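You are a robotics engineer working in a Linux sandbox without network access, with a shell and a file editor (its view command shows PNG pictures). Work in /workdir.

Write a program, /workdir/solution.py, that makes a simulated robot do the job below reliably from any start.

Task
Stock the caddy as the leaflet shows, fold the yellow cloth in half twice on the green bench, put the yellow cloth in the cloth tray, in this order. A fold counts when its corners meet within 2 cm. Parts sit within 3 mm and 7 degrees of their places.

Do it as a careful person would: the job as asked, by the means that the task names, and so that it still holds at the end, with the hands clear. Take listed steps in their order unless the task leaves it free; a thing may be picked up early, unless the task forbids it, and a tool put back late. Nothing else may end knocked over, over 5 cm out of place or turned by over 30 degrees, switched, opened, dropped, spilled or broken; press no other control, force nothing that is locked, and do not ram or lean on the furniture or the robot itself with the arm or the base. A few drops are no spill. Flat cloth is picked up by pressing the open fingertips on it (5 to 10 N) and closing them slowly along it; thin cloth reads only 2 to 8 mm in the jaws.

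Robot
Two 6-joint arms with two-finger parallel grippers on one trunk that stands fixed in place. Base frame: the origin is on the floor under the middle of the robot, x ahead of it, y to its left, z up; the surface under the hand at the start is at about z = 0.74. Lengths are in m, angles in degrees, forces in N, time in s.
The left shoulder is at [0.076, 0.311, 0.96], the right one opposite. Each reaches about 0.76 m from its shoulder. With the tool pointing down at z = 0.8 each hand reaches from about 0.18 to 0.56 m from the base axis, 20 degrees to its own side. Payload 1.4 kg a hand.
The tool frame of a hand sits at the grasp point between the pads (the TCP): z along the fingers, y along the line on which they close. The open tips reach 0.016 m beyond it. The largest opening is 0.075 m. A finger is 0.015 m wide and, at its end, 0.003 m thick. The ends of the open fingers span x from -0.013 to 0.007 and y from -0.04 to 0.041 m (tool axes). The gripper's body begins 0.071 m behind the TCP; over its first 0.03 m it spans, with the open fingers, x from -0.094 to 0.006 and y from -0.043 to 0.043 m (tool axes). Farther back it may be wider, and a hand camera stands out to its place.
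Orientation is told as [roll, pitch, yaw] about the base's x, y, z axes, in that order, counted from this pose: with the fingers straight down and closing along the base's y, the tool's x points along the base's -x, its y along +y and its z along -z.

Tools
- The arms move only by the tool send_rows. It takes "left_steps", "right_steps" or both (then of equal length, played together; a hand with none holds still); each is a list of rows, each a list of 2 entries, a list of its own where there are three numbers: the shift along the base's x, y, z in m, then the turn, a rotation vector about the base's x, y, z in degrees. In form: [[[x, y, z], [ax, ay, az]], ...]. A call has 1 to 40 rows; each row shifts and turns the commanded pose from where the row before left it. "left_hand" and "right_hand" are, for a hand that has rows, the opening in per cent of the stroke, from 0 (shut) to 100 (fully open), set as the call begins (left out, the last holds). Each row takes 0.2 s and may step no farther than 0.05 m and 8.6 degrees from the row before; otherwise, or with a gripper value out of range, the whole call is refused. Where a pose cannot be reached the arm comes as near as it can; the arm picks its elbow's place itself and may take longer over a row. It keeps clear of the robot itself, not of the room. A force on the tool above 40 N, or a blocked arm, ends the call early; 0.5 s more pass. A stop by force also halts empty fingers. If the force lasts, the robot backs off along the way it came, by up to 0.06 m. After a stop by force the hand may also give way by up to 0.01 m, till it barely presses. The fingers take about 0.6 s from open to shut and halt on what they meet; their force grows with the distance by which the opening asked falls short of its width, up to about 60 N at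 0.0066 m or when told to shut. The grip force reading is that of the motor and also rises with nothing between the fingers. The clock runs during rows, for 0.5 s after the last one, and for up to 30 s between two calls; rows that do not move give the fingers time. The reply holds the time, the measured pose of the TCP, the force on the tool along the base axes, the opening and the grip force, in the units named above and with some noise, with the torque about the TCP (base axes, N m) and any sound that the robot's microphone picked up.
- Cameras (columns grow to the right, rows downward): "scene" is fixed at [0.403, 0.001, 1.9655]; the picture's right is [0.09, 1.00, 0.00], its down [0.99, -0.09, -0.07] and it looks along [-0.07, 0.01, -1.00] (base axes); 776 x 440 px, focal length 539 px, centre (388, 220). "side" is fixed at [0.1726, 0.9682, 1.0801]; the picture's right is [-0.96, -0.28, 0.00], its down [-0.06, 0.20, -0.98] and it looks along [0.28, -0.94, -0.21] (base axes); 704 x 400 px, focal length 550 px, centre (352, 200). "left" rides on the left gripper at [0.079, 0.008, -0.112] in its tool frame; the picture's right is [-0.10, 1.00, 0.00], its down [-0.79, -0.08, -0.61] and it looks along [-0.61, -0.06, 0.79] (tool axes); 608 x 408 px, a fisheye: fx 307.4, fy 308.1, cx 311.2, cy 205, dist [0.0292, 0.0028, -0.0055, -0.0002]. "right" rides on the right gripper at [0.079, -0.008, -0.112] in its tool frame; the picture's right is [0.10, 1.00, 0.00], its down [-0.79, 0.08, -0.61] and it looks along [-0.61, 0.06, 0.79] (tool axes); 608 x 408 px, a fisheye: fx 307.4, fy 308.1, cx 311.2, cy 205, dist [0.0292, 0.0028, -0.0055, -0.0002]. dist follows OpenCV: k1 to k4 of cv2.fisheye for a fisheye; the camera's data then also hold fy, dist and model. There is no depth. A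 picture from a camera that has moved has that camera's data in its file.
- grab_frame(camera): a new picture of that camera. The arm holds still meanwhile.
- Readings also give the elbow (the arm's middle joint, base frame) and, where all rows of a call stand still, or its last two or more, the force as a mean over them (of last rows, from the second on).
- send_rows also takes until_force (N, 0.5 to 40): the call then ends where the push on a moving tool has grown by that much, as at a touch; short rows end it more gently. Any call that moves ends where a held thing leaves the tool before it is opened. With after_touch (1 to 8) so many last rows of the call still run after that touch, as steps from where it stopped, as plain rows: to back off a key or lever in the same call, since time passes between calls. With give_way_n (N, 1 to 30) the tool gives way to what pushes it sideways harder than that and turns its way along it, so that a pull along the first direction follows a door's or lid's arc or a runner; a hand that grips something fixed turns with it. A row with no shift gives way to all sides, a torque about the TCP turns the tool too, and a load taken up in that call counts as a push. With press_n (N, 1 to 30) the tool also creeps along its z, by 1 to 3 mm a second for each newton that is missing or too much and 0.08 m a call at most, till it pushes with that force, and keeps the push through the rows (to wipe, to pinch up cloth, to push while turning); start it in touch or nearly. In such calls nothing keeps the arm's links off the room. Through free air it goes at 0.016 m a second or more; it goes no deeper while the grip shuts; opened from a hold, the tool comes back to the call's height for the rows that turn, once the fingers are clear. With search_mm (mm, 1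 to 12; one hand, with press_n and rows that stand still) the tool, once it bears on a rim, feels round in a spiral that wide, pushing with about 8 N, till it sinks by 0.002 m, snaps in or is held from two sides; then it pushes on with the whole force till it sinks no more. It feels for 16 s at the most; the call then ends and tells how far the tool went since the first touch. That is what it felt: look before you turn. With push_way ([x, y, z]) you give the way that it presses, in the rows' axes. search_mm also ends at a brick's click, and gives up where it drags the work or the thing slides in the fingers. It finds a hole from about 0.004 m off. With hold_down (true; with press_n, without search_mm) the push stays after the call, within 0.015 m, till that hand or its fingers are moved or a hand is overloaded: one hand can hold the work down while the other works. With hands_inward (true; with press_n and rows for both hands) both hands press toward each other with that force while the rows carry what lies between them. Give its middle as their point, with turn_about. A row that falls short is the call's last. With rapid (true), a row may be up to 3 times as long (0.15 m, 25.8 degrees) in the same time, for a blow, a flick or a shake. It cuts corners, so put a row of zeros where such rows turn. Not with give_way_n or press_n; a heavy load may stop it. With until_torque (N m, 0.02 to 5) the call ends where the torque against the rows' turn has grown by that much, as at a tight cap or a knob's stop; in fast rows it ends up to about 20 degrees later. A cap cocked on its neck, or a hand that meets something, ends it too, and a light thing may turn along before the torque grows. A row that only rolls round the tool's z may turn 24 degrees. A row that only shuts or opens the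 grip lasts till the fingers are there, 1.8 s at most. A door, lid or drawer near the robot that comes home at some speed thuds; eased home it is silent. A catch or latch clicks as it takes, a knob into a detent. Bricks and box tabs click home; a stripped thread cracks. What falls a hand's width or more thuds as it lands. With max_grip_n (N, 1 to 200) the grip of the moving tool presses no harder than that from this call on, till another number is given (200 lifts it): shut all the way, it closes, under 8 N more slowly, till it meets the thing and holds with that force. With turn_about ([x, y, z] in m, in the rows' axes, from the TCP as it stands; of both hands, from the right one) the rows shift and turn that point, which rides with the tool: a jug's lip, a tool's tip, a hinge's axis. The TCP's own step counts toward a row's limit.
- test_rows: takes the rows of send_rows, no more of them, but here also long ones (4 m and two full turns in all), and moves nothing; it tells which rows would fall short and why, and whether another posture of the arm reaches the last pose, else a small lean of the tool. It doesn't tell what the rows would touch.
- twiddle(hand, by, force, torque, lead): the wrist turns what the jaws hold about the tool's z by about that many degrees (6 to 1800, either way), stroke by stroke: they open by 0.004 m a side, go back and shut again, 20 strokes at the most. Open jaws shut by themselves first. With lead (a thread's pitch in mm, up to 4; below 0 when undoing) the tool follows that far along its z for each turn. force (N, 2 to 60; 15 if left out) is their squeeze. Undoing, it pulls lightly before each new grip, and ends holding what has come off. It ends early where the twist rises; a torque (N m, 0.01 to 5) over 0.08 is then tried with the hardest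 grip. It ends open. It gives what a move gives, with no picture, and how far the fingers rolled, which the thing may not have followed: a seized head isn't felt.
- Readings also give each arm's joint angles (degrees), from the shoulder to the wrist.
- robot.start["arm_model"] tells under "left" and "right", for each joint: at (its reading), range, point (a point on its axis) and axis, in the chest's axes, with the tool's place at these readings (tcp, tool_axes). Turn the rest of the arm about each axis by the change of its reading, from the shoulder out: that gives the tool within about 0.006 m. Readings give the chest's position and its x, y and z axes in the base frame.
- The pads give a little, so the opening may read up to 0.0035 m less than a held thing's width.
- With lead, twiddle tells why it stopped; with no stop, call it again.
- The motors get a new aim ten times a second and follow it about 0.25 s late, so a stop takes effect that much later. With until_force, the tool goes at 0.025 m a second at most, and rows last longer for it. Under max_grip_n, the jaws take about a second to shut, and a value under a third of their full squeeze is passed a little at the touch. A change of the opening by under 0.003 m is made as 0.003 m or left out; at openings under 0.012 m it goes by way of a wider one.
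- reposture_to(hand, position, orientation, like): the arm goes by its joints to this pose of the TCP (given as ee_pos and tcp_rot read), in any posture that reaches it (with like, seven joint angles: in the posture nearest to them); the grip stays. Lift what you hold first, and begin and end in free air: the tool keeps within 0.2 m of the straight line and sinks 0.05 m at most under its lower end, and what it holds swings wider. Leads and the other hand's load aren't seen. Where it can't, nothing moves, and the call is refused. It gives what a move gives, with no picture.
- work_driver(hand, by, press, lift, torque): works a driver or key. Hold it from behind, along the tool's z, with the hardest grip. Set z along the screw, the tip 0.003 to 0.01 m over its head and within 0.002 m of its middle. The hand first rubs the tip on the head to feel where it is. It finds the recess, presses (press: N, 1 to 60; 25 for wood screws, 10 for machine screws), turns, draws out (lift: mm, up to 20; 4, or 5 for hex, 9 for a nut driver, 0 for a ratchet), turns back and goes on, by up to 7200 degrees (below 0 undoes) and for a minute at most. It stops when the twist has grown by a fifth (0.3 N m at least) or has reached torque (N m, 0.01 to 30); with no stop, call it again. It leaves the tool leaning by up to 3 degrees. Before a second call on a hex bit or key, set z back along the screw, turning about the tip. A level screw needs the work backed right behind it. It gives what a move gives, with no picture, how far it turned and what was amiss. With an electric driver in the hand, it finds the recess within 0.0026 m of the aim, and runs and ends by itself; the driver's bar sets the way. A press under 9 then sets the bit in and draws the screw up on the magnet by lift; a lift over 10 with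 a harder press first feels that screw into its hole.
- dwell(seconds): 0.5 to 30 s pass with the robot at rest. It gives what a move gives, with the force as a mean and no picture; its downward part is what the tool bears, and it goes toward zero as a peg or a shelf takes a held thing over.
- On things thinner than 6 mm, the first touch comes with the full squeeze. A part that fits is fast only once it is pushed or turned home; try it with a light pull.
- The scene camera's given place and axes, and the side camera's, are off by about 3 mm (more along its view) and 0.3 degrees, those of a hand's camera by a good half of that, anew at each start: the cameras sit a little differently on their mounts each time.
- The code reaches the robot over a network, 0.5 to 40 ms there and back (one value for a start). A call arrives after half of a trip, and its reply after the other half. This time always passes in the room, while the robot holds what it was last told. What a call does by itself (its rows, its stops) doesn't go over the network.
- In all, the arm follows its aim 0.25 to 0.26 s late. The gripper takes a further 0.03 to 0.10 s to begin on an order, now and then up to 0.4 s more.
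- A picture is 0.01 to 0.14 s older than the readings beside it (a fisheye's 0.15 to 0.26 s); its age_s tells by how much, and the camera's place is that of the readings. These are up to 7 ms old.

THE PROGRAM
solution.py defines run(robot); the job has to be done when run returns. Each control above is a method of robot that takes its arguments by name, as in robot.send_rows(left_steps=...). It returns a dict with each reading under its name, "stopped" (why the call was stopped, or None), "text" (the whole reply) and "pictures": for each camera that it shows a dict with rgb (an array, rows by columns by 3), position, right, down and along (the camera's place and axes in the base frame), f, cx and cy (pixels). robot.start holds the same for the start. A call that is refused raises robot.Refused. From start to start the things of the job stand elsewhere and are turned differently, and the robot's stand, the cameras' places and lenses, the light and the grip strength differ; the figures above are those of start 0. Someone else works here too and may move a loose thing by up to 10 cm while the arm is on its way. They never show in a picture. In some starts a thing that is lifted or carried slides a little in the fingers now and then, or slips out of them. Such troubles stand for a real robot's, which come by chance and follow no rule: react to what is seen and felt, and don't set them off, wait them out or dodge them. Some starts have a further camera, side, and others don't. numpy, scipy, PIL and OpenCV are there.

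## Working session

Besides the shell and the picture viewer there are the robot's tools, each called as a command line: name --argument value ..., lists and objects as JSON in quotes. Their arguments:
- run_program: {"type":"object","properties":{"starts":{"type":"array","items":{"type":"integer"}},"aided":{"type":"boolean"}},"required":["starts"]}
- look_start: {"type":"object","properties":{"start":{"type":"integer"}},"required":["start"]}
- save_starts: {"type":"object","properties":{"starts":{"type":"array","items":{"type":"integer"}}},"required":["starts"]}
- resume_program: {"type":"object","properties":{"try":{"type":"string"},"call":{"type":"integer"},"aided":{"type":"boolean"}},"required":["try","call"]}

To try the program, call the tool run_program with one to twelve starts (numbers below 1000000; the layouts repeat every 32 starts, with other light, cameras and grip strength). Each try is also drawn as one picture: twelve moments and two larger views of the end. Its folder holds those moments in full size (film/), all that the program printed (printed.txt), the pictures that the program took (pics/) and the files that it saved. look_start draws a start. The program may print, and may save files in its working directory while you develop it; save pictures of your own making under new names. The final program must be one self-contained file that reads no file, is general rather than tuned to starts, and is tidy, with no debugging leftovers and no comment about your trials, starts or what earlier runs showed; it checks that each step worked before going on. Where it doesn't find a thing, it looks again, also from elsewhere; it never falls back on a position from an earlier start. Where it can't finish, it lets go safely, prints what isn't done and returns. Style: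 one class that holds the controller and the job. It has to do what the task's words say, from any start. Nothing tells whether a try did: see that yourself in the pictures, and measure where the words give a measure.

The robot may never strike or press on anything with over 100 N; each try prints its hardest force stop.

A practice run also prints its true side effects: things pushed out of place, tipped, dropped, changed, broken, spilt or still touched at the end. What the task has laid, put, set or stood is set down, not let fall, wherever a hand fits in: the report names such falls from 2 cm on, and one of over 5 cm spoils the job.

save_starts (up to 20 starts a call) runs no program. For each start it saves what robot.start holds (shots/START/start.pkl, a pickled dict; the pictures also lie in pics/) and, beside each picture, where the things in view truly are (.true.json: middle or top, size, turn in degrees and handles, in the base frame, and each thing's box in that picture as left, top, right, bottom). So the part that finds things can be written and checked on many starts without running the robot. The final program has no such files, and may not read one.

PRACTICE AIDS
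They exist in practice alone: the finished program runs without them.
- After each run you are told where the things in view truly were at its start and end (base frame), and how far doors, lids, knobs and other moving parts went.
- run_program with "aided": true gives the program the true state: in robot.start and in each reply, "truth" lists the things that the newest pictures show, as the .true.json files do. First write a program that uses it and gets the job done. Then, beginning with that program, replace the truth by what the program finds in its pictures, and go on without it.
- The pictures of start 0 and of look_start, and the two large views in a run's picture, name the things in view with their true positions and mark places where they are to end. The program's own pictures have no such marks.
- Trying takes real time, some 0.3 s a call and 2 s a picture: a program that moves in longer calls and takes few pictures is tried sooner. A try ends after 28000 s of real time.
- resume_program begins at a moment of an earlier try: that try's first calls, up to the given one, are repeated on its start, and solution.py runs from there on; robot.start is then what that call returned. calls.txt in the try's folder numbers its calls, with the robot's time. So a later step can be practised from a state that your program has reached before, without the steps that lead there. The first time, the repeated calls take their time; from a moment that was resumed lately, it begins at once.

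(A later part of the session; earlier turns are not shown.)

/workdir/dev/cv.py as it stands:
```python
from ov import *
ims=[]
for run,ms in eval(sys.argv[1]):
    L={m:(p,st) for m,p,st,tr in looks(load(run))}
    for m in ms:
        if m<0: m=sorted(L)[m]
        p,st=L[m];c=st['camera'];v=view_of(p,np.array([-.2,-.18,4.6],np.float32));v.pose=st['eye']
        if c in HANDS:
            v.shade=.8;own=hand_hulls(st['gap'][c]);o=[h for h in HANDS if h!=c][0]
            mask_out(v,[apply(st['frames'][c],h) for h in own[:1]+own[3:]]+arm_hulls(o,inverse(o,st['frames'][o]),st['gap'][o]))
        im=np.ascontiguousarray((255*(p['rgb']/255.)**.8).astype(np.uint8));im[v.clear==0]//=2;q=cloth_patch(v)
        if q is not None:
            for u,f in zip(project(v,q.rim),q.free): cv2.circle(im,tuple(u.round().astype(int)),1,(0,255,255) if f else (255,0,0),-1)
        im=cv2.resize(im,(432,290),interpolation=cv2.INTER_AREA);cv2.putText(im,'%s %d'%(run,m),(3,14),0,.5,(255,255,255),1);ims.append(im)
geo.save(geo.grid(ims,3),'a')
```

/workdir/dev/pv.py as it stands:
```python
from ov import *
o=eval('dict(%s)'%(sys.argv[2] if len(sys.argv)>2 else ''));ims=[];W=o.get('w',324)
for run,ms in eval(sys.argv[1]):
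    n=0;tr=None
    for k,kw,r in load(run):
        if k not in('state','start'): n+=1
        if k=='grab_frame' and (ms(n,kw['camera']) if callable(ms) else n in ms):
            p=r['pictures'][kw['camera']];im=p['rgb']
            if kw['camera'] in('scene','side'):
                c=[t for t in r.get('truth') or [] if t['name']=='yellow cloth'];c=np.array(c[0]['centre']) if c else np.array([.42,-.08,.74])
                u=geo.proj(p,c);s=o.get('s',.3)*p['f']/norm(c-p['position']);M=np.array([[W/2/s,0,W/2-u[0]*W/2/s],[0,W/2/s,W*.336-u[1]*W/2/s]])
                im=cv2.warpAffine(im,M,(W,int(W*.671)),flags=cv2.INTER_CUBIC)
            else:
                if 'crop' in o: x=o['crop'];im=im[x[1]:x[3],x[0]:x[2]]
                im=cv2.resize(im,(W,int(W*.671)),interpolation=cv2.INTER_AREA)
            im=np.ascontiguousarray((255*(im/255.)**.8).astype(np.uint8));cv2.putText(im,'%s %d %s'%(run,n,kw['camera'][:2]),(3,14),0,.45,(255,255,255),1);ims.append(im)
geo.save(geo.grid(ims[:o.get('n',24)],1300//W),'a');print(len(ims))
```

run_program --starts '[0,1,4,5,8,9,11,12,14,20,29,30]' --aided true

```text
start 0: the program ran to its end; ended at 178 s after 99 calls; force stops 0; side effects: ck cloth is still touched; picture: runs/017_start0/film.png
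truly, at the start (base frame, m): caddy middle [0.508, 0.238, 0.757], turned 108.0 degrees; blue tissue pack middle [0.32, 0.267, 0.775], turned -176.0 degrees; red air blower middle [0.333, 0.189, 0.797], turned 102.0 degrees; dropper bottle middle [0.339, 0.366, 0.787], turned -124.0 degrees; purple inspection torch middle [0.305, 0.123, 0.775], turned 41.0 degrees; swab tube middle [0.27, 0.195, 0.779], turned -106.0 degrees; finger cot jar middle [0.382, 0.081, 0.77], turned 83.0 degrees; yellow cloth middle [0.419, -0.131, 0.742], its own corners [[0.257, 0.002, 0.741], [0.287, -0.293, 0.741], [0.579, -0.248, 0.741], [0.553, 0.018, 0.741]], 95% lying open; green bench top [0.58, -0.1, 0.74], turned 90.0 degrees; cloth tray top [0.423, -0.43, 0.744], turned 53.0 degrees
truly, at the end (base frame, m): caddy middle [0.508, 0.238, 0.757], turned 108.0 degrees; blue tissue pack middle [0.32, 0.267, 0.775], turned -176.0 degrees; red air blower middle [0.333, 0.189, 0.797], turned 102.0 degrees; dropper bottle middle [0.339, 0.366, 0.787], turned -124.0 degrees; purple inspection torch middle [0.305, 0.123, 0.775], turned 41.0 degrees; swab tube middle [0.27, 0.195, 0.779], turned -106.0 degrees; finger cot jar middle [0.449, 0.085, 0.77], turned 88.0 degrees; yellow cloth middle [0.402, -0.061, 0.742], its own corners [[0.237, -0.091, 0.742], [0.526, -0.164, 0.741], [0.542, -0.147, 0.741], [0.248, -0.1, 0.741]], 51% lying open; green bench top [0.58, -0.1, 0.74], turned 90.0 degrees; cloth tray top [0.423, -0.43, 0.744], turned 53.0 degrees; cloth tray middle [0.423, -0.43, 0.751], turned -127.0 degrees; caddy leaflet middle [0.743, 0.067, 0.873], turned -96.0 degrees
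{'at': 'free', 'r': 0.04, 'close': 0}
way -1
survey [6, 14] [-26, 10]
survey [-4, 14] [-23, -5]
survey [-11, 9] [-16, -18]
EXC RuntimeError('the cloth has been moved')

start 1: the program ran to its end; ended at 76 s after 34 calls; force stops 0; side effects: ck cloth is still touched; picture: runs/017_start1/film.png
truly, at the start (base frame, m): caddy middle [0.55, 0.396, 0.757], turned 105.0 degrees; blue tissue pack middle [0.383, 0.228, 0.775], turned 70.0 degrees; red air blower middle [0.351, 0.383, 0.797], turned -12.0 degrees; dropper bottle middle [0.46, 0.213, 0.787], turned -88.0 degrees; purple inspection torch middle [0.347, 0.325, 0.775], turned -138.0 degrees; swab tube middle [0.38, 0.578, 0.779], turned -74.0 degrees; finger cot jar middle [0.376, 0.459, 0.77], turned -136.0 degrees; yellow cloth middle [0.481, 0.053, 0.742], its own corners [[0.337, 0.204, 0.741], [0.331, -0.092, 0.741], [0.626, -0.083, 0.741], [0.632, 0.184, 0.741]], 95% lying open; green bench top [0.63, 0.05, 0.74], turned 90.0 degrees; cloth tray top [0.546, -0.315, 0.744], turned 95.0 degrees
truly, at the end (base frame, m): caddy middle [0.55, 0.396, 0.757], turned 105.0 degrees; blue tissue pack middle [0.383, 0.228, 0.775], turned 70.0 degrees; red air blower middle [0.351, 0.383, 0.797], turned -12.0 degrees; dropper bottle middle [0.46, 0.213, 0.787], turned -88.0 degrees; purple inspection torch middle [0.347, 0.325, 0.775], turned -138.0 degrees; swab tube middle [0.38, 0.578, 0.779], turned -74.0 degrees; finger cot jar middle [0.376, 0.459, 0.77], turned -136.0 degrees; yellow cloth middle [0.43, 0.026, 0.741], its own corners [[0.27, 0.162, 0.741], [0.294, -0.135, 0.741], [0.585, -0.104, 0.741], [0.564, 0.182, 0.741]], 98% lying open; green bench top [0.63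, 0.05, 0.74], turned 90.0 degrees; cloth tray top [0.546, -0.315, 0.744], turned 95.0 degrees; cloth tray middle [0.546, -0.315, 0.751], turned -85.0 degrees; caddy leaflet middle [0.823, 0.29, 0.873], turned -106.0 degrees
{'at': 'free', 'r': 0.04, 'close': 90}
EXC RuntimeError('the cloth has been moved')

start 4: the program ran to its end; ended at 72 s after 34 calls; force stops 0; side effects: ck cloth is still touched; picture: runs/017_start4/film.png
truly, at the start (base frame, m): caddy middle [0.514, 0.438, 0.757], turned -3.0 degrees; blue tissue pack middle [0.454, 0.251, 0.775], turned -17.0 degrees; red air blower middle [0.327, 0.332, 0.797], turned 31.0 degrees; dropper bottle middle [0.518, 0.169, 0.787], turned -161.0 degrees; purple inspection torch middle [0.428, 0.158, 0.775], turned 25.0 degrees; swab tube middle [0.255, 0.394, 0.779], turned -43.0 degrees; finger cot jar middle [0.316, 0.225, 0.77], turned -89.0 degrees; yellow cloth middle [0.423, -0.01, 0.742], its own corners [[0.243, 0.095, 0.741], [0.319, -0.191, 0.741], [0.6, -0.101, 0.741], [0.533, 0.156, 0.741]], 95% lying open; green bench top [0.58, 0.0, 0.74], turned 90.0 degrees; cloth tray top [0.521, -0.318, 0.744], turned 107.0 degrees; cloth tray middle [0.521, -0.318, 0.751], turned -73.0 degrees
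truly, at the end (base frame, m): caddy middle [0.514, 0.438, 0.757], turned -3.0 degrees; blue tissue pack middle [0.454, 0.251, 0.775], turned -17.0 degrees; red air blower middle [0.327, 0.332, 0.797], turned 31.0 degrees; dropper bottle middle [0.518, 0.169, 0.787], turned -161.0 degrees; purple inspection torch middle [0.428, 0.158, 0.775], turned 25.0 degrees; swab tube middle [0.255, 0.394, 0.779], turned -43.0 degrees; finger cot jar middle [0.316, 0.225, 0.77], turned -89.0 degrees; yellow cloth middle [0.401, -0.006, 0.742], its own corners [[0.227, 0.11, 0.741], [0.288, -0.182, 0.741], [0.572, -0.108, 0.741], [0.522, 0.153, 0.741]], 96% lying open; green bench top [0.58, 0.0, 0.74], turned 90.0 degrees; cloth tray top [0.521, -0.318, 0.744], turned 107.0 degrees; cloth tray middle [0.521, -0.318, 0.751], turned -73.0 degrees; caddy leaflet middle [0.799, 0.137, 0.873], turned -76.0 degrees
{'at': 'closed', 'r': 0.04, 'close': 0}
EXC RuntimeError('the cloth has been moved')

start 5: the program ran to its end; ended at 99 s after 52 calls; force stops 0; side effects: ck swabs is still touched; ck cloth is still touched; picture: runs/017_start5/film.png
truly, at the start (base frame, m): caddy middle [0.607, 0.167, 0.757], turned 38.0 degrees; blue tissue pack middle [0.38, 0.29, 0.775], turned 171.0 degrees; red air blower middle [0.424, 0.122, 0.797], turned -13.0 degrees; dropper bottle middle [0.349, 0.055, 0.787], turned -2.0 degrees; purple inspection torch middle [0.395, 0.201, 0.775], turned 65.0 degrees; swab tube middle [0.53, 0.014, 0.779], turned -175.0 degrees; finger cot jar middle [0.417, 0.363, 0.77], turned 143.0 degrees; yellow cloth middle [0.563, -0.16, 0.742], its own corners [[0.416, -0.012, 0.741], [0.416, -0.307, 0.741], [0.711, -0.292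, 0.741], [0.712, -0.026, 0.741]], 94% lying open; green bench top [0.68, -0.15, 0.74], turned 90.0 degrees; cloth tray top [0.562, -0.51, 0.744], turned 111.0 degrees
truly, at the end (base frame, m): caddy middle [0.607, 0.167, 0.757], turned 38.0 degrees; blue tissue pack middle [0.38, 0.29, 0.775], turned 171.0 degrees; red air blower middle [0.424, 0.122, 0.797], turned -13.0 degrees; dropper bottle middle [0.349, 0.055, 0.787], turned -2.0 degrees; purple inspection torch middle [0.395, 0.201, 0.775], turned 65.0 degrees; swab tube middle [0.478, -0.045, 0.756], turned -180.0 degrees; finger cot jar middle [0.417, 0.363, 0.77], turned 143.0 degrees; yellow cloth middle [0.498, -0.142, 0.743], its own corners [[0.366, 0.004, 0.741], [0.379, -0.292, 0.741], [0.639, -0.282, 0.741], [0.603, 0.014, 0.741]], 85% lying open; green bench top [0.68, -0.15, 0.74], turned 90.0 degrees; cloth tray top [0.562, -0.51, 0.744], turned 111.0 degrees; cloth tray middle [0.562, -0.51, 0.751], turned -69.0 degrees; caddy leaflet middle [0.923, 0.007, 0.873], turned -94.0 degrees
{'at': 'closed', 'r': 0.04, 'close': 90}
EXC RuntimeError('the cloth has been moved')

start 8: the program ran to its end; ended at 222 s after 123 calls; force stops 0; side effects: none; picture: runs/017_start8/film.png
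truly, at the start (base frame, m): caddy middle [0.455, 0.276, 0.757], turned 70.0 degrees; blue tissue pack middle [0.415, 0.441, 0.775], turned -5.0 degrees; red air blower middle [0.292, 0.154, 0.797], turned -24.0 degrees; dropper bottle middle [0.242, 0.404, 0.787], turned -74.0 degrees; purple inspection torch middle [0.251, 0.333, 0.775], turned 140.0 degrees; swab tube middle [0.225, 0.268, 0.779], turned -17.0 degrees; finger cot jar middle [0.218, 0.076, 0.77], turned -155.0 degrees; yellow cloth middle [0.395, -0.133, 0.742], its own corners [[0.248, 0.016, 0.741], [0.247, -0.28, 0.741], [0.542, -0.266, 0.741], [0.544, 0.001, 0.741]], 95% lying open; green bench top [0.58, -0.1, 0.74], turned 90.0 degrees; cloth tray top [0.405, -0.456, 0.744], turned 105.0 degrees; cloth tray middle [0.405, -0.456, 0.751], turned -75.0 degrees
truly, at the end (base frame, m): caddy middle [0.455, 0.276, 0.757], turned 70.0 degrees; blue tissue pack middle [0.415, 0.441, 0.775], turned -5.0 degrees; red air blower middle [0.292, 0.154, 0.797], turned -24.0 degrees; dropper bottle middle [0.242, 0.404, 0.787], turned -74.0 degrees; purple inspection torch middle [0.251, 0.333, 0.775], turned 140.0 degrees; swab tube middle [0.225, 0.268, 0.779], turned -17.0 degrees; finger cot jar middle [0.218, 0.076, 0.77], turned -155.0 degrees; yellow cloth middle [0.42, -0.06, 0.744], its own corners [[0.338, -0.111, 0.744], [0.335, -0.098, 0.741], [0.322, -0.091, 0.742], [0.322, -0.081, 0.744]], 27% lying open; green bench top [0.58, -0.1, 0.74], turned 90.0 degrees; cloth tray top [0.405, -0.456, 0.744], turned 105.0 degrees; caddy leaflet middle [0.79, 0.124, 0.873], turned -97.0 degrees; cloth tray middle [0.405, -0.456, 0.751], turned -75.0 degrees
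{'at': 'fold2', 'r': 0.02, 'close': 0}
way -1
survey [0, -1] [-3, -1]
survey [1, 0] [-1, -1]
survey [1, -1] [0, -2]
way -1
FOLD2 [[4, -14], [8, -4], [-5, 4], [-6, 14]] 29
EXC RuntimeError('stopped in row 10 (right hand): the held thing left the tool; the commanded pose is now the measured one')

start 9: the program ran to its end; ended at 201 s after 112 calls; force stops 0; side effects: none; picture: runs/017_start9/film.png
truly, at the start (base frame, m): caddy middle [0.565, 0.281, 0.757], turned -87.0 degrees; blue tissue pack middle [0.321, 0.377, 0.775], turned -27.0 degrees; red air blower middle [0.34, 0.242, 0.797], turned 51.0 degrees; dropper bottle middle [0.329, 0.46, 0.787], turned 68.0 degrees; purple inspection torch middle [0.445, 0.277, 0.775], turned -65.0 degrees; swab tube middle [0.269, 0.218, 0.779], turned 100.0 degrees; finger cot jar middle [0.488, 0.53, 0.77], turned -93.0 degrees; yellow cloth middle [0.46, 0.0, 0.742], its own corners [[0.313, 0.149, 0.741], [0.312, -0.147, 0.741], [0.607, -0.133, 0.741], [0.609, 0.134, 0.741]], 96% lying open; green bench top [0.63, 0.0, 0.74], turned 90.0 degrees; cloth tray top [0.376, -0.277, 0.744], turned 82.0 degrees; cloth tray middle [0.376, -0.277, 0.751], turned -98.0 degrees
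truly, at the end (base frame, m): caddy middle [0.565, 0.281, 0.757], turned -87.0 degrees; blue tissue pack middle [0.321, 0.377, 0.775], turned -27.0 degrees; red air blower middle [0.34, 0.242, 0.797], turned 51.0 degrees; dropper bottle middle [0.329, 0.46, 0.787], turned 68.0 degrees; purple inspection torch middle [0.445, 0.277, 0.775], turned -65.0 degrees; swab tube middle [0.269, 0.218, 0.779], turned 100.0 degrees; finger cot jar middle [0.488, 0.53, 0.77], turned -93.0 degrees; yellow cloth middle [0.405, -0.239, 0.757], its own corners [[0.399, -0.185, 0.762], [0.357, -0.212, 0.749], [0.473, -0.129, 0.741], [0.46, -0.129, 0.755]], 30% lying open; green bench top [0.63, 0.0, 0.74], turned 90.0 degrees; cloth tray top [0.376, -0.277, 0.744], turned 82.0 degrees; cloth tray middle [0.376, -0.277, 0.751], turned -98.0 degrees
{'at': 'fold2', 'r': 0.028, 'close': 90}
way -1
survey [-6, 1] [-9, -1]
survey [-1, -6] [-1, -8]
way -1
FOLD2 [[-15, 0], [29, -8], [-3, 8], [-12, 2]] 45
TRAY [[-23, -21], [-65, -48], [51, 35], [38, 35]] 143

start 11: the program ran to its end; ended at 207 s after 113 calls; force stops 0; side effects: none; picture: runs/017_start11/film.png
truly, at the start (base frame, m): caddy middle [0.518, 0.249, 0.757], turned 16.0 degrees; blue tissue pack middle [0.299, 0.14, 0.775], turned 164.0 degrees; red air blower middle [0.365, 0.498, 0.797], turned -30.0 degrees; dropper bottle middle [0.332, 0.357, 0.787], turned -63.0 degrees; purple inspection torch middle [0.276, 0.27, 0.775], turned -53.0 degrees; swab tube middle [0.24, 0.374, 0.779], turned 165.0 degrees; finger cot jar middle [0.23, 0.152, 0.77], turned -124.0 degrees; yellow cloth middle [0.367, -0.073, 0.742], its own corners [[0.244, 0.096, 0.741], [0.198, -0.196, 0.741],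 [0.492, -0.227, 0.741], [0.535, 0.037, 0.741]], 95% lying open; green bench top [0.58, -0.05, 0.74], turned 90.0 degrees; cloth tray top [0.447, -0.349, 0.744], turned 97.0 degrees; cloth tray middle [0.447, -0.349, 0.751], turned -83.0 degrees
truly, at the end (base frame, m): caddy middle [0.518, 0.249, 0.757], turned 16.0 degrees; blue tissue pack middle [0.299, 0.14, 0.775], turned 164.0 degrees; red air blower middle [0.365, 0.498, 0.797], turned -30.0 degrees; dropper bottle middle [0.332, 0.357, 0.787], turned -63.0 degrees; purple inspection torch middle [0.276, 0.27, 0.775], turned -53.0 degrees; swab tube middle [0.24, 0.374, 0.779], turned 165.0 degrees; finger cot jar middle [0.23, 0.152, 0.77], turned -124.0 degrees; yellow cloth middle [0.503, -0.318, 0.76], its own corners [[0.644, -0.214, 0.745], [0.414, -0.288, 0.745], [0.347, -0.352, 0.754], [0.529, -0.237, 0.773]], 33% lying open; green bench top [0.58, -0.05, 0.74], turned 90.0 degrees; cloth tray top [0.447, -0.349, 0.744], turned 97.0 degrees; cloth tray middle [0.447, -0.349, 0.751], turned -83.0 degrees
{'at': 'open2', 'r': 0.02, 'close': 0, 'tilt': 40}
way -1
survey [-6, 0] [-6, -3]
survey [-2, 4] [-4, 4]
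way -1
FOLD2 [[15, 62], [1, 27], [-19, -57], [3, -32]] 124
TRAY [[160, 59], [-70, -15], [-136, -79], [46, 36]] 328

start 12: the program ran to its end; ended at 209 s after 100 calls; force stops 0; side effects: none; picture: runs/017_start12/film.png
truly, at the start (base frame, m): caddy middle [0.574, 0.258, 0.757], turned 13.0 degrees; blue tissue pack middle [0.404, 0.172, 0.775], turned -147.0 degrees; red air blower middle [0.458, 0.451, 0.797], turned 10.0 degrees; dropper bottle middle [0.349, 0.25, 0.787], turned -83.0 degrees; purple inspection torch middle [0.329, 0.475, 0.775], turned 64.0 degrees; swab tube middle [0.297, 0.168, 0.779], turned -116.0 degrees; finger cot jar middle [0.294, 0.399, 0.77], turned -86.0 degrees; yellow cloth middle [0.527, -0.049, 0.742], its own corners [[0.401, 0.118, 0.741], [0.361, -0.175, 0.741], [0.655, -0.2, 0.741], [0.692, 0.064, 0.741]], 95% lying open; green bench top [0.63, -0.05, 0.74], turned 90.0 degrees; cloth tray top [0.413, -0.336, 0.744], turned 84.0 degrees; cloth tray middle [0.413, -0.336, 0.751], turned -96.0 degrees
truly, at the end (base frame, m): caddy middle [0.574, 0.258, 0.757], turned 13.0 degrees; blue tissue pack middle [0.404, 0.172, 0.775], turned -147.0 degrees; red air blower middle [0.458, 0.451, 0.797], turned 10.0 degrees; dropper bottle middle [0.349, 0.25, 0.787], turned -83.0 degrees; purple inspection torch middle [0.329, 0.475, 0.775], turned 64.0 degrees; swab tube middle [0.297, 0.168, 0.779], turned -116.0 degrees; finger cot jar middle [0.294, 0.399, 0.77], turned -86.0 degrees; yellow cloth middle [0.46, -0.02, 0.742], its own corners [[0.592, 0.075, 0.743], [0.301, 0.016, 0.741], [0.301, 0.006, 0.741], [0.591, 0.077, 0.741]], 50% lying open; green bench top [0.63, -0.05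, 0.74], turned 90.0 degrees; cloth tray top [0.413, -0.336, 0.744], turned 84.0 degrees; cloth tray middle [0.413, -0.336, 0.751], turned -96.0 degrees; caddy leaflet middle [0.81, 0.107, 0.873], turned -93.0 degrees
{'at': 'open2', 'r': 0.028, 'close': 90, 'tilt': 40}
way -1
survey [-1, 2] [-9, 3]
survey [1, -3] [-2, 9]
survey [1, -2] [-2, 10]
survey [1, -2] [-1, 9]
EXC RuntimeError('there is no room to fold the cloth')

start 14: the program ran to its end; ended at 132 s after 65 calls; force stops 0; side effects: ck cloth is still touched; picture: runs/017_start14/film.png
truly, at the start (base frame, m): caddy middle [0.517, 0.257, 0.757], turned -89.0 degrees; blue tissue pack middle [0.62, 0.305, 0.775], turned -173.0 degrees; red air blower middle [0.326, 0.262, 0.797], turned -105.0 degrees; dropper bottle middle [0.591, 0.411, 0.787], turned 138.0 degrees; purple inspection torch middle [0.287, 0.13, 0.775], turned 112.0 degrees; swab tube middle [0.396, 0.433, 0.779], turned -114.0 degrees; finger cot jar middle [0.405, 0.121, 0.77], turned -171.0 degrees; yellow cloth middle [0.404, -0.094, 0.742], its own corners [[0.257, 0.055, 0.741], [0.256, -0.241, 0.741], [0.551, -0.227, 0.741], [0.553, 0.04, 0.741]], 95% lying open; green bench top [0.63, -0.05, 0.74], turned 90.0 degrees; cloth tray top [0.527, -0.392, 0.744], turned 97.0 degrees
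truly, at the end (base frame, m): caddy middle [0.517, 0.257, 0.757], turned -89.0 degrees; blue tissue pack middle [0.62, 0.305, 0.775], turned -173.0 degrees; red air blower middle [0.326, 0.262, 0.797], turned -105.0 degrees; dropper bottle middle [0.591, 0.411, 0.787], turned 138.0 degrees; purple inspection torch middle [0.287, 0.13, 0.775], turned 112.0 degrees; swab tube middle [0.396, 0.433, 0.779], turned -114.0 degrees; finger cot jar middle [0.405, 0.121, 0.77], turned -171.0 degrees; yellow cloth middle [0.436, -0.018, 0.742], its own corners [[0.291, -0.081, 0.743], [0.589, -0.083, 0.741], [0.571, -0.105, 0.741], [0.276, -0.071, 0.741]], 52% lying open; green bench top [0.63, -0.05, 0.74], turned 90.0 degrees; cloth tray top [0.527, -0.392, 0.744], turned 97.0 degrees; cloth tray middle [0.527, -0.392, 0.751], turned -83.0 degrees; caddy leaflet middle [0.784, 0.167, 0.873], turned -90.0 degrees
{'at': 'free', 'r': 0.05, 'close': 0, 'tilt': 40}
way -1
survey [-8, -15] [22, -18]
survey [16, -10] [18, 22]
EXC RuntimeError('the cloth has been moved')

start 20: the program ran to its end; ended at 199 s after 104 calls; force stops 0; side effects: none; picture: runs/017_start20/film.png
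truly, at the start (base frame, m): caddy middle [0.648, 0.258, 0.757], turned 80.0 degrees; blue tissue pack middle [0.343, 0.139, 0.775], turned -109.0 degrees; red air blower middle [0.442, 0.251, 0.797], turned 153.0 degrees; dropper bottle middle [0.512, 0.351, 0.787], turned 173.0 degrees; purple inspection torch middle [0.535, 0.186, 0.775], turned -19.0 degrees; swab tube middle [0.434, 0.331, 0.779], turned 130.0 degrees; finger cot jar middle [0.337, 0.269, 0.77], turned 88.0 degrees; yellow cloth middle [0.474, -0.057, 0.742], its own corners [[0.321, 0.085, 0.741], [0.332, -0.21, 0.741], [0.627, -0.184, 0.741], [0.617, 0.083, 0.741]], 95% lying open; green bench top [0.68, -0.05, 0.74], turned 90.0 degrees; cloth tray top [0.527, -0.369, 0.744], turned 126.0 degrees
truly, at the end (base frame, m): caddy middle [0.648, 0.258, 0.757], turned 80.0 degrees; blue tissue pack middle [0.343, 0.139, 0.775], turned -109.0 degrees; red air blower middle [0.442, 0.251, 0.797], turned 153.0 degrees; dropper bottle middle [0.512, 0.351, 0.787], turned 173.0 degrees; purple inspection torch middle [0.535, 0.186, 0.775], turned -19.0 degrees; swab tube middle [0.434, 0.331, 0.779], turned 130.0 degrees; finger cot jar middle [0.337, 0.269, 0.77], turned 88.0 degrees; yellow cloth middle [0.446, -0.041, 0.743], its own corners [[0.554, 0.076, 0.743], [0.293, 0.002, 0.741], [0.291, -0.025, 0.741], [0.551, 0.066, 0.741]], 49% lying open; green bench top [0.68, -0.05, 0.74], turned 90.0 degrees; cloth tray top [0.527, -0.369, 0.744], turned 126.0 degrees; cloth tray middle [0.527, -0.369, 0.751], turned -54.0 degrees; caddy leaflet middle [0.856, 0.044, 0.873], turned -90.0 degrees
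{'at': 'free', 'r': 0.05, 'close': 90, 'tilt': 32}
way -1
survey [-8, 5] [-26, 5]
survey [-5, 9] [-17, 21]
survey [0, 9] [-2, 27]
survey [2, 10] [-1, 27]
EXC RuntimeError('there is no room to fold the cloth')

start 29: the program ran to its end; ended at 163 s after 79 calls; force stops 0; side effects: none; picture: runs/017_start29/film.png
truly, at the start (base frame, m): caddy middle [0.534, 0.373, 0.757], turned -53.0 degrees; blue tissue pack middle [0.345, 0.459, 0.775], turned 62.0 degrees; red air blower middle [0.509, 0.14, 0.797], turned 52.0 degrees; dropper bottle middle [0.343, 0.284, 0.787], turned 119.0 degrees; purple inspection torch middle [0.33, 0.197, 0.775], turned -144.0 degrees; swab tube middle [0.423, 0.214, 0.779], turned 150.0 degrees; finger cot jar middle [0.249, 0.204, 0.77], turned 116.0 degrees; yellow cloth middle [0.425, -0.063, 0.742], its own corners [[0.256, 0.06, 0.741], [0.303, -0.232, 0.741], [0.592, -0.171, 0.741], [0.551, 0.093, 0.741]], 95% lying open; green bench top [0.63, -0.05, 0.74], turned 90.0 degrees; cloth tray top [0.536, -0.376, 0.744], turned 111.0 degrees; red grating case middle [0.4, 0.91, 0.749], turned -98.0 degrees
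truly, at the end (base frame, m): caddy middle [0.534, 0.373, 0.757], turned -53.0 degrees; blue tissue pack middle [0.345, 0.459, 0.775], turned 62.0 degrees; red air blower middle [0.509, 0.14, 0.797], turned 52.0 degrees; dropper bottle middle [0.343, 0.284, 0.787], turned 119.0 degrees; purple inspection torch middle [0.33, 0.197, 0.775], turned -144.0 degrees; swab tube middle [0.423, 0.214, 0.779], turned 150.0 degrees; finger cot jar middle [0.249, 0.204, 0.77], turned 116.0 degrees; yellow cloth middle [0.39, -0.05, 0.742], its own corners [[0.226, -0.074, 0.741], [0.511, -0.164, 0.743], [0.512, -0.159, 0.741], [0.228, -0.066, 0.741]], 51% lying open; green bench top [0.63, -0.05, 0.74], turned 90.0 degrees; cloth tray top [0.536, -0.376, 0.744], turned 111.0 degrees; cloth tray middle [0.536, -0.376, 0.751], turned -69.0 degrees
{'at': 'fold1', 'r': 0.02, 'close': 0, 'tilt': 30}
way -1
survey [-9, -3] [-7, -3]
survey [-7, -5] [-5, -4]
survey [-7, -5] [-5, -4]
survey [-3, -8] [-2, -6]
EXC RuntimeError('there is no room to fold the cloth')

start 30: the program ran to its end; ended at 147 s after 74 calls; force stops 0; side effects: ck cloth is still touched; picture: runs/017_start30/film.png
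truly, at the start (base frame, m): caddy middle [0.586, 0.253, 0.757], turned 161.0 degrees; blue tissue pack middle [0.433, 0.232, 0.775], turned 40.0 degrees; red air blower middle [0.292, 0.263, 0.797], turned -15.0 degrees; dropper bottle middle [0.401, 0.319, 0.787], turned 9.0 degrees; purple inspection torch middle [0.482, 0.127, 0.775], turned 157.0 degrees; swab tube middle [0.454, 0.436, 0.779], turned -170.0 degrees; finger cot jar middle [0.283, 0.085, 0.77], turned 82.0 degrees; yellow cloth middle [0.429, -0.078, 0.742], its own corners [[0.261, 0.047, 0.741], [0.305, -0.246, 0.741], [0.595, -0.187, 0.741], [0.556, 0.077, 0.741]], 95% lying open; green bench top [0.63, -0.05, 0.74], turned 90.0 degrees; cloth tray top [0.562, -0.362, 0.744], turned 79.0 degrees; cloth tray middle [0.562, -0.362, 0.751], turned -101.0 degrees
truly, at the end (base frame, m): caddy middle [0.586, 0.253, 0.757], turned 161.0 degrees; blue tissue pack middle [0.433, 0.232, 0.775], turned 40.0 degrees; red air blower middle [0.292, 0.263, 0.797], turned -15.0 degrees; dropper bottle middle [0.401, 0.319, 0.787], turned 9.0 degrees; purple inspection torch middle [0.482, 0.127, 0.775], turned 157.0 degrees; swab tube middle [0.454, 0.436, 0.779], turned -170.0 degrees; finger cot jar middle [0.283, 0.085, 0.77], turned 82.0 degrees; yellow cloth middle [0.405, -0.039, 0.742], its own corners [[0.264, -0.116, 0.741], [0.559, -0.102, 0.741], [0.545, -0.115, 0.741], [0.249, -0.096, 0.741]], 51% lying open; green bench top [0.63, -0.05, 0.74], turned 90.0 degrees; cloth tray top [0.562, -0.362, 0.744], turned 79.0 degrees; cloth tray middle [0.562, -0.362, 0.751], turned -101.0 degrees; caddy leaflet middle [0.824, 0.117, 0.873], turned -87.0 degrees
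{'at': 'closed', 'r': 0.06, 'close': 0, 'tilt': 38}
way -1
survey [-18, -18] [16, -12]
survey [6, -24] [18, 7]
survey [15, -20] [14, 13]
EXC RuntimeError('the cloth has been moved')
```

```bash
cd /workdir/runs; for s in 1 4 0 14 8 9; do echo "=== $s"; grep -v "look \|find \|^  File\|^    \(raise\|[a-z]\)\|Traceback\|PRINT" 017_start$s/log.txt | cut -c1-210; done
```

```text
=== 1
[4 7] CLOTH start [[337, 204, 741], [331, -92, 741], [626, -83, 741], [632, 184, 741]] top 0.765 open 0.95
[19 38] CLOTH survey [[337, 204, 741], [331, -92, 741], [626, -83, 741], [632, 184, 741]] top 0.765 open 0.95
[19 38] HERE 16.306981670382484 19.57968467929037
[19 38] SLIDE 3.6303814502025538 left [378.   46.7 756. ] [318.1   4.3 756. ]
[27 62] CLOTH survey [[270, 162, 741], [293, -135, 741], [585, -104, 741], [564, 182, 741]] top 0.755 open 0.98
[27 62] HERE 4.298208296218679 4.298208296218679
[27 62] PLAN 4.298208296218679 [514.9 -13.2 748. ] -1
         ~~~~~~~~~~^^^
    ~~~~~~~~~~~~~~~^^^^^^^^^^^^^^^
                    ~~~~^^^^^^^^^^^^^^^^^^^
RuntimeError: the cloth has been moved

=== 4
[4 6] CLOTH start [[243, 95, 741], [319, -191, 741], [600, -101, 741], [533, 156, 741]] top 0.766 open 0.95
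[19 37] CLOTH survey [[243, 95, 741], [319, -191, 741], [600, -101, 741], [533, 156, 741]] top 0.766 open 0.95
[19 37] HERE 8.956831662958953 9.922277633772435
[19 37] SLIDE 3.1790964050760957 right [332.4 -32.  756. ] [290.4 -27.9 756. ]
[27 57] CLOTH survey [[227, 110, 741], [288, -182, 741], [572, -108, 741], [522, 153, 741]] top 0.765 open 0.96
[27 57] HERE 10.154394567504964 10.9397106815562
[27 57] PLAN 10.154394567504964 [500.6 -31.7 748. ] -1
         ~~~~~~~~~~^^^
    ~~~~~~~~~~~~~~~^^^^^^^^^^^^^^^
                    ~~~~^^^^^^^^^^^^^^^^^^^
RuntimeError: the cloth has been moved

=== 0
[4 8] CLOTH start [[257, 2, 741], [287, -293, 741], [579, -248, 741], [553, 18, 741]] top 0.765 open 0.95
[20 44] CLOTH survey [[257, 2, 741], [287, -293, 741], [579, -248, 741], [553, 18, 741]] top 0.765 open 0.95
[20 44] HERE 3.993780744249073 4.391096354934279
[20 44] PLAN 3.993780744249073 [500.9 -80.4 748. ] -1
[31 63] PINCH left [156.5 151.5] [13.9 13.1] soft 6.0 firm 2.2 [-1.1  0.4 12. ]
[32 63] PINCH right [152.3 139.4] [ 6.  19.2] soft 12.0 firm 3.1 [-1.4 -0.8 11.9]
[33 63] CLOTH pinched [[274, 4, 741], [309, -293, 741], [568, -264, 741], [533, 30, 741]] top 0.761 open 0.9
[44 78] PINCH left [154.3 149.6] [21.7 20.6] soft 2.9 firm 2.9 [-0.4 -0.3 12.2]
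[45 78] PINCH right [146.6 146.5] [31.1 15.4] soft 7.7 firm 2.4 [-0.5  0.7 10. ]
[46 78] CLOTH pinched [[281, 7, 741], [311, -291, 741], [550, -272, 741], [528, 26, 741]] top 0.765 open 0.85
[57 94] PINCH left [154.5 144.8] [20.2 22. ] soft 6.0 firm 2.4 [ 0.4  0.8 13.6]
[58 94] PINCH right [142.4 136.8] [31.6 18.4] soft 2.6 firm 2.6 [-0.4 -1.  10.7]
[59 94] CLOTH pinched [[286, 6, 741], [315, -292, 741], [535, -279, 741], [532, 20, 741]] top 0.767 open 0.82
[64 100] CLOTH lifted [[396, 13, 784], [419, -284, 789], [432, -291, 793], [403, 1, 772]] top 0.926 open 0.09
[70 109] CLOTH laid [[374, 59, 742], [400, -239, 741], [426, -248, 741], [368, 45, 741]] top 0.767 open 0.46
[75 122] CLOTH survey [[374, 60, 742], [396, -237, 741], [422, -247, 741], [368, 46, 741]] top 0.762 open 0.51
[75 122] HERE inf inf
[75 122] SLIDE 4.296744417636337 right [458.5 -82.8 756. ] [412.6 -57.6 756. ]
[83 144] CLOTH survey [[265, -12, 742], [456, -237, 741], [479, -232, 741], [269, -26, 741]] top 0.757 open 0.51
[83 144] HERE inf inf
[83 144] SLIDE 3.438887217736995 right [419.6 -81.9 756. ] [397.9 -57.2 756. ]
[91 162] CLOTH survey [[237, -91, 742], [527, -164, 741], [543, -146, 741], [248, -100, 741]] top 0.756 open 0.51
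[91 162] HERE 5.688460003322513 5.688460003322513
[91 162] PLAN 5.688460003322513 [482.8 -99.8 748. ] -1
         ~~~~~~~~~~^^^
    ~~~~~~~~~~~~~~~^^^^^^^^^^^^^^^
                    ~~~~^^^^^^^^^^^^^^^^^^^
RuntimeError: the cloth has been moved

=== 14
[4 8] CLOTH start [[257, 55, 741], [256, -241, 741], [551, -227, 741], [553, 40, 741]] top 0.765 open 0.95
[20 45] CLOTH survey [[257, 55, 741], [256, -241, 741], [551, -227, 741], [553, 40, 741]] top 0.765 open 0.95
[20 45] HERE 4.058205353424444 4.058205353424444
[20 45] PLAN 4.058205353424444 [491.4 -53.3 748. ] -1
[32 67] PINCH left [153.4 150.4] [14.4 13.5] soft 2.5 firm 2.5 [-2.7  2.9  9.6]
[33 67] PINCH right [157.1 144.2] [ 9.5 18.3] soft 2.8 firm 2.8 [-2.5 -0.4 11.4]
[34 67] CLOTH pinched [[273, 56, 741], [276, -243, 741], [536, -243, 741], [533, 55, 741]] top 0.761 open 0.9
[39 72] CLOTH lifted [[397, 42, 771], [371, -250, 791], [389, -236, 761], [401, 54, 770]] top 0.922 open 0.07
[45 82] CLOTH laid [[362, 92, 743], [366, -205, 741], [345, -188, 741], [370, 107, 741]] top 0.761 open 0.51
[49 94] CLOTH survey [[362, 92, 743], [366, -205, 741], [344, -187, 741], [370, 107, 741]] top 0.755 open 0.52
[49 94] HERE inf inf
[49 94] SLIDE 4.252353948064896 right [431.5 -51.  756. ] [445.5 -24.8 756. ]
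[57 116] CLOTH survey [[290, -80, 743], [588, -85, 741], [570, -107, 741], [274, -70, 741]] top 0.755 open 0.51
[57 116] HERE 5.155192145091824 5.155192145091824
[57 116] PLAN 5.155192145091824 [460.6 -60.7 748. ] -1
         ~~~~~~~~~~^^^
    ~~~~~~~~~~~~~~~^^^^^^^^^^^^^^^
                    ~~~~^^^^^^^^^^^^^^^^^^^
RuntimeError: the cloth has been moved

=== 8
[4 7] CLOTH start [[248, 16, 741], [247, -280, 741], [542, -266, 741], [544, 1, 741]] top 0.765 open 0.95
[20 42] CLOTH survey [[248, 16, 741], [247, -280, 741], [542, -266, 741], [544, 1, 741]] top 0.765 open 0.95
[20 42] HERE 3.6080781828906736 3.6080781828906736
[20 42] PLAN 3.6080781828906736 [481.1 -94.8 748. ] -1
[32 64] PINCH left [154.8 156.2] [14.9 12.7] soft 2.7 firm 2.2 [-0.8  1.8 12.9]
[33 64] PINCH right [154.3 141.5] [17.4  9.5] soft 2.9 firm 2.2 [-1.5 -0.5  9.7]
[34 64] CLOTH pinched [[260, 15, 741], [264, -284, 741], [523, -282, 741], [522, 16, 741]] top 0.761 open 0.89
[45 79] PINCH left [156.  150.2] [21.2 24. ] soft 14.8 firm 2.2 [-1.3 -1.  11.7]
[46 79] PINCH right [156.8 137.3] [24.7 18.8] soft 4.0 firm 2.3 [-1.1  0.6 10.7]
[47 79] CLOTH pinched [[268, 16, 741], [271, -283, 741], [516, -282, 741], [515, 17, 741]] top 0.76 open 0.86
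[52 84] CLOTH lifted [[378, 6, 779], [375, -286, 791], [393, -288, 782], [381, 8, 773]] top 0.923 open 0.09
[58 94] CLOTH laid [[359, 48, 743], [369, -251, 743], [373, -250, 741], [359, 49, 741]] top 0.765 open 0.46
[62 106] CLOTH survey [[357, 46, 743], [370, -251, 743], [373, -250, 741], [357, 47, 741]] top 0.751 open 0.51
[62 106] HERE inf inf
[62 106] SLIDE 3.3140054815833544 right [436.6 -99.8 756. ] [410.6 -54.  756. ]
[70 126] CLOTH survey [[247, -60, 743], [460, -228, 743], [461, -227, 741], [246, -60, 741]] top 0.768 open 0.49
[70 126] HERE inf inf
[70 126] SLIDE 3.0072751352013842 right [403.4 -82.9 756. ] [381.7 -59.3 756. ]
[78 144] CLOTH survey [[218, -74, 743], [489, -188, 743], [489, -186, 741], [217, -73, 741]] top 0.75 open 0.51
[78 144] HERE 3.52375366035167 3.52375366035167
[78 144] PLAN 3.52375366035167 [468.1 -83.1 748. ] -1
[90 168] PINCH left [154.1 150.8] [22.6 19.4] soft 9.4 firm 3.1 [ 0.9 -0.6 12.4]
[91 168] PINCH right [147.7 142.1] [18.5 16.6] soft 5.2 firm 3.4 [-1.5 -0.7 10.1]
[92 168] CLOTH pinched [[249, -92, 743], [481, -175, 743], [481, -174, 741], [235, -76, 741]] top 0.762 open 0.44
[97 173] CLOTH lifted [[333, -134, 804], [365, -138, 779], [357, -134, 773], [347, -119, 774]] top 0.925 open 0.08
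[103 182] CLOTH laid [[336, -111, 744], [340, -101, 741], [327, -95, 742], [326, -85, 744]] top 0.767 open 0.24
[108 201] CLOTH FOLD2 [[335, -111, 743], [339, -101, 741], [326, -94, 742], [325, -84, 744]] top 0.765 open 0.27
[110 202] PLAN3 1.378478141067439 [ 462.8 -441.2  751.9] heading -0 tilt 0
[117 213] CLOTH pressed [[336, -111, 743], [339, -101, 741], [326, -94, 742], [325, -85, 744]] top 0.762 open 0.27
[119 219] PINCH3 8.6 8.6
[121 219] CLOTH pinched [[348, -115, 746], [341, -102, 741], [328, -96, 742], [327, -86, 744]] top 0.774 open 0.25
    TEXT send_rows stopped in row 10 (right hand): the held thing left the tool; the commanded pose is now the measured one ['stopped in row 10 (right hand): the held thing left the tool; the commanded pose is 
         ~~~~~~~~~~^^^
    ~~~~~~~~~~~~^^^^^^^^^^^^^^^^^^^^^^^^^
    ~~~~~~~~~~^^^^^^^^^^^^^^^^^^^^^^^^^^^^^^^
    ~~~~~~~~~~~^^^^^^^^^^^^^^^^^^^^^^^^^^^^^^^^^^^^^^^^^^^^^^^^^^^^^^^^^^^^^^^^^^^^^^^^^^^^^^^^^^^^^^^^^^^^^^^^^^^^^^^^^
    Job.follow(s,paths,**kw)
    ~~~~~~~~~~^^^^^^^^^^^^^^
    ~~~~~~~~~^^^^^^^^^^^^^^^^^^^^^^^^^^^^^^^^^^^^^^^^^^^^^^^^^^^^^^^^^^^^^^^^^^^^^^^^^^^^^^^^^^^^^^^^
RuntimeError: stopped in row 10 (right hand): the held thing left the tool; the commanded pose is now the measured one

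=== 9
[4 7] CLOTH start [[313, 149, 741], [312, -147, 741], [607, -133, 741], [609, 134, 741]] top 0.765 open 0.96
[19 39] CLOTH survey [[313, 149, 741], [312, -147, 741], [607, -133, 741], [609, 134, 741]] top 0.765 open 0.96
[19 39] HERE 3.3069793894740984 3.3069793894740984
[19 39] PLAN 3.3069793894740984 [479.   1. 748.] -1
[31 61] PINCH left [152.8 144.3] [16.2 12.5] soft 2.5 firm 2.5 [-2.1  1.7 10.3]
[32 61] PINCH right [148.8 148. ] [11.7 17.5] soft 10.1 firm 2.5 [-1.5 -1.4 11.2]
[33 61] CLOTH pinched [[331, 152, 741], [329, -148, 741], [587, -151, 741], [590, 147, 741]] top 0.764 open 0.9
[38 67] CLOTH lifted [[459, 147, 770], [454, -148, 772], [464, -146, 773], [465, 144, 770]] top 0.92 open 0.06
[44 76] CLOTH laid [[364, 150, 741], [357, -149, 741], [366, -148, 741], [370, 149, 741]] top 0.762 open 0.49
[49 90] CLOTH survey [[364, 150, 741], [357, -149, 741], [366, -148, 741], [370, 149, 741]] top 0.754 open 0.52
[49 90] HERE inf inf
[49 90] SLIDE 3.4406042976474818 right [427.8   0.4 756. ] [401.8 -13.5 756. ]
[57 112] CLOTH survey [[252, -63, 741], [549, -96, 741], [550, -88, 741], [253, -57, 741]] top 0.754 open 0.51
[57 112] HERE 3.2546006939137646 3.2546006939137646
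[57 112] PLAN 3.2546006939137646 [453.2 -32.3 748. ] -1
[68 134] PINCH left [155.  153.2] [22.7 17.3] soft 4.1 firm 4.1 [-1.8  1.4 11.3]
[69 134] PINCH right [154.5 154.2] [24.7 18.2] soft 9.9 firm 3.7 [-1.9 -1.6 12.7]
[70 134] CLOTH pinched [[273, -70, 741], [524, -87, 741], [535, -79, 741], [274, -64, 741]] top 0.76 open 0.42
[75 140] CLOTH lifted [[392, -73, 780], [415, -75, 791], [414, -71, 775], [396, -75, 776]] top 0.925 open 0.09
[81 150] CLOTH laid [[325, -85, 742], [367, -90, 741], [336, -76, 741], [327, -82, 741]] top 0.766 open 0.25
[86 163] CLOTH FOLD2 [[317, -80, 742], [361, -88, 742], [329, -72, 741], [320, -78, 741]] top 0.769 open 0.26
[88 164] PLAN3 1.184030872198511 [ 360.  -324.8  751.8] heading 90 tilt 0
[95 175] CLOTH pressed [[317, -81, 742], [361, -88, 742], [329, -73, 741], [320, -78, 741]] top 0.772 open 0.26
[97 181] PINCH3 20.5 9.0
[99 181] CLOTH pinched [[324, -80, 742], [364, -90, 742], [333, -74, 741], [324, -79, 741]] top 0.778 open 0.24
[102 186] CLOTH lifted [[404, -8, 758], [413, -63, 764], [378, -11, 741], [381, -12, 743]] top 0.922 open 0.13
[105 190] CLOTH over [[401, -164, 764], [363, -190, 760], [457, -110, 741], [454, -113, 743]] top 0.921 open 0.15
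[108 194] CLOTH laid [[398, -187, 762], [358, -213, 750], [473, -131, 741], [460, -130, 757]] top 0.786 open 0.3
[112 201] CLOTH TRAY [[399, -185, 762], [357, -212, 749], [473, -129, 741], [460, -129, 755]] top 0.785 open 0.3
```

```bash
cd /workdir/dev; python cv.py "[('17:1',[-2,-1]),('17:4',[-1]),('17:0',[-3,-2,-1]),('17:14',[-2,-1]),('17:30',[-1])]"
```

```text
(no output)
```

View /workdir/v/a.png

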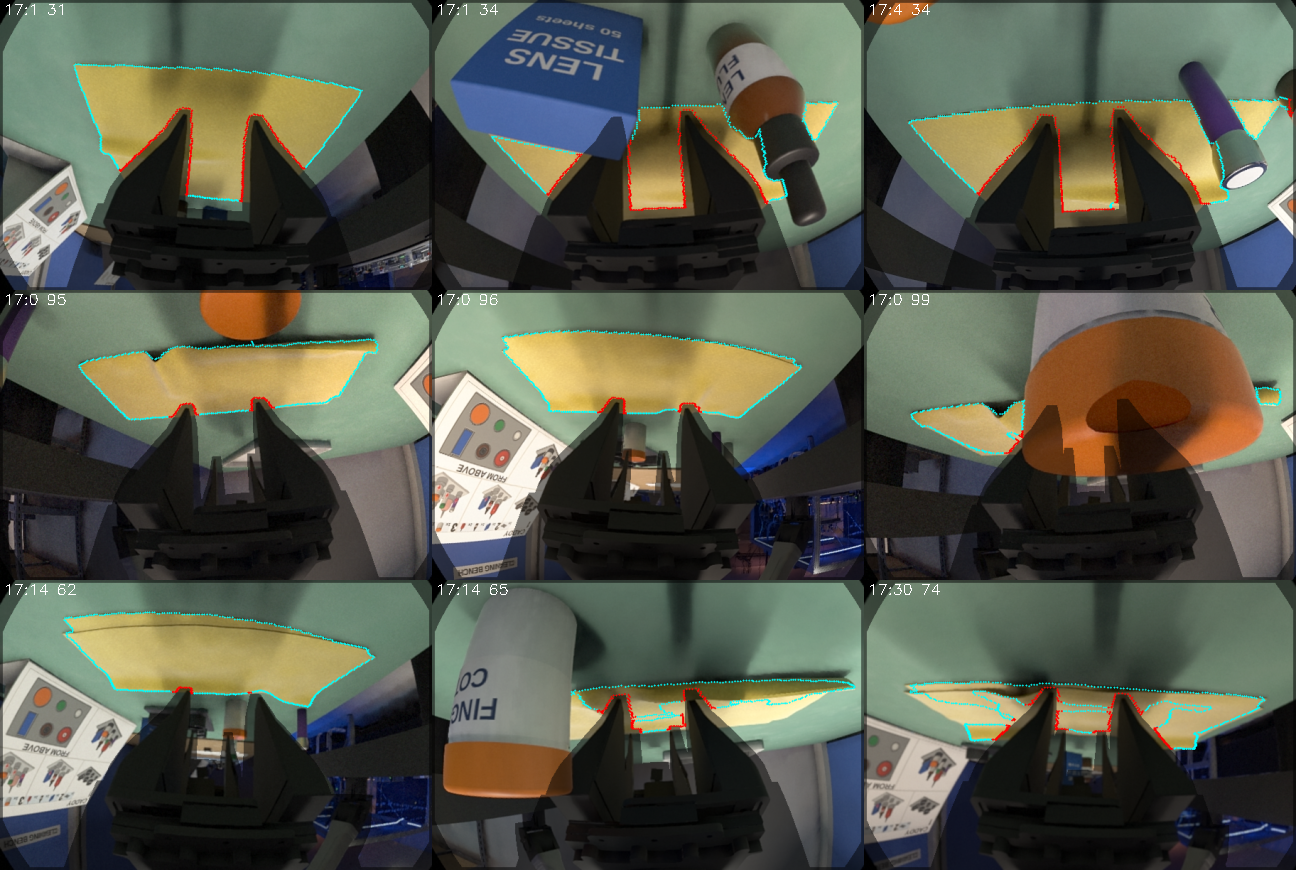

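```bash
cd /workdir/dev; grep CLOTH ../runs/017_start11/log.txt | cut -c1-170;  grep PINCH ../runs/017_start11/log.txt; python pv.py "[('17:9',lambda n,c:69<n<87),('17:11',lambda n,c:69<n<87)]" "w=324,s=.22"
```

```text
[4 6] CLOTH start [[244, 96, 741], [198, -196, 741], [492, -227, 741], [535, 37, 741]] top 0.765 open 0.95
[20 43] CLOTH survey [[244, 96, 741], [198, -196, 741], [492, -227, 741], [535, 37, 741]] top 0.765 open 0.95
[33 64] CLOTH pinched [[259, 96, 741], [213, -200, 741], [472, -234, 741], [515, 56, 741]] top 0.764 open 0.9
[38 70] CLOTH lifted [[382, 74, 775], [333, -216, 775], [345, -214, 775], [385, 71, 774]] top 0.923 open 0.06
[44 80] CLOTH laid [[378, 114, 743], [339, -182, 742], [345, -179, 741], [385, 114, 741]] top 0.761 open 0.49
[49 95] CLOTH survey [[378, 114, 743], [339, -182, 742], [345, -179, 741], [384, 114, 741]] top 0.753 open 0.51
[57 117] CLOTH survey [[537, 75, 743], [254, -13, 742], [258, -17, 741], [539, 71, 741]] top 0.757 open 0.5
[71 140] CLOTH pinched [[523, 70, 743], [272, -9, 743], [274, -11, 741], [526, 66, 741]] top 0.762 open 0.43
[76 146] CLOTH lifted [[406, 49, 790], [393, 30, 789], [389, -52, 741], [432, -15, 741]] top 0.936 open 0.1
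[82 156] CLOTH laid [[323, 0, 741], [313, -33, 741], [296, -119, 741], [315, -94, 741]] top 0.77 open 0.3
[87 169] CLOTH FOLD2 [[323, 2, 741], [309, -33, 741], [289, -117, 741], [311, -92, 741]] top 0.771 open 0.31
[96 180] CLOTH pressed [[323, 2, 741], [308, -33, 741], [289, -119, 741], [311, -92, 740]] top 0.771 open 0.31
[100 186] CLOTH pinched [[323, 2, 741], [312, -54, 741], [302, -125, 746], [317, -97, 740]] top 0.771 open 0.28
[103 191] CLOTH lifted [[332, -2, 741], [372, -48, 922], [358, -91, 937], [318, -85, 741]] top 0.952 open 0.22
[106 196] CLOTH over [[643, -192, 741], [529, -305, 916], [505, -338, 940], [530, -237, 777]] top 0.954 open 0.2
[109 201] CLOTH laid [[643, -214, 746], [407, -298, 747], [349, -353, 753], [529, -237, 773]] top 0.79 open 0.32
[113 207] CLOTH TRAY [[644, -214, 745], [414, -288, 745], [347, -352, 754], [529, -237, 773]] top 0.789 open 0.33
[31 64] PINCH left [151.8 147.3] [15.7 12.2] soft 7.6 firm 2.3 [ 1.9  0.  11.3]
[32 64] PINCH right [153.8 146. ] [16.  12.2] soft 10.3 firm 2.7 [-1.2  0.3 12.8]
[69 140] PINCH left [137.5 141.9] [17.4 16.5] soft 9.9 firm 2.7 [-0.4 -0.1  8.7]
[70 140] PINCH right [152.8 132.3] [17.3 23.5] soft 3.8 firm 3.8 [-0.8 -0.9 10.8]
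[98 186] PINCH3 3.4 3.4
16
```

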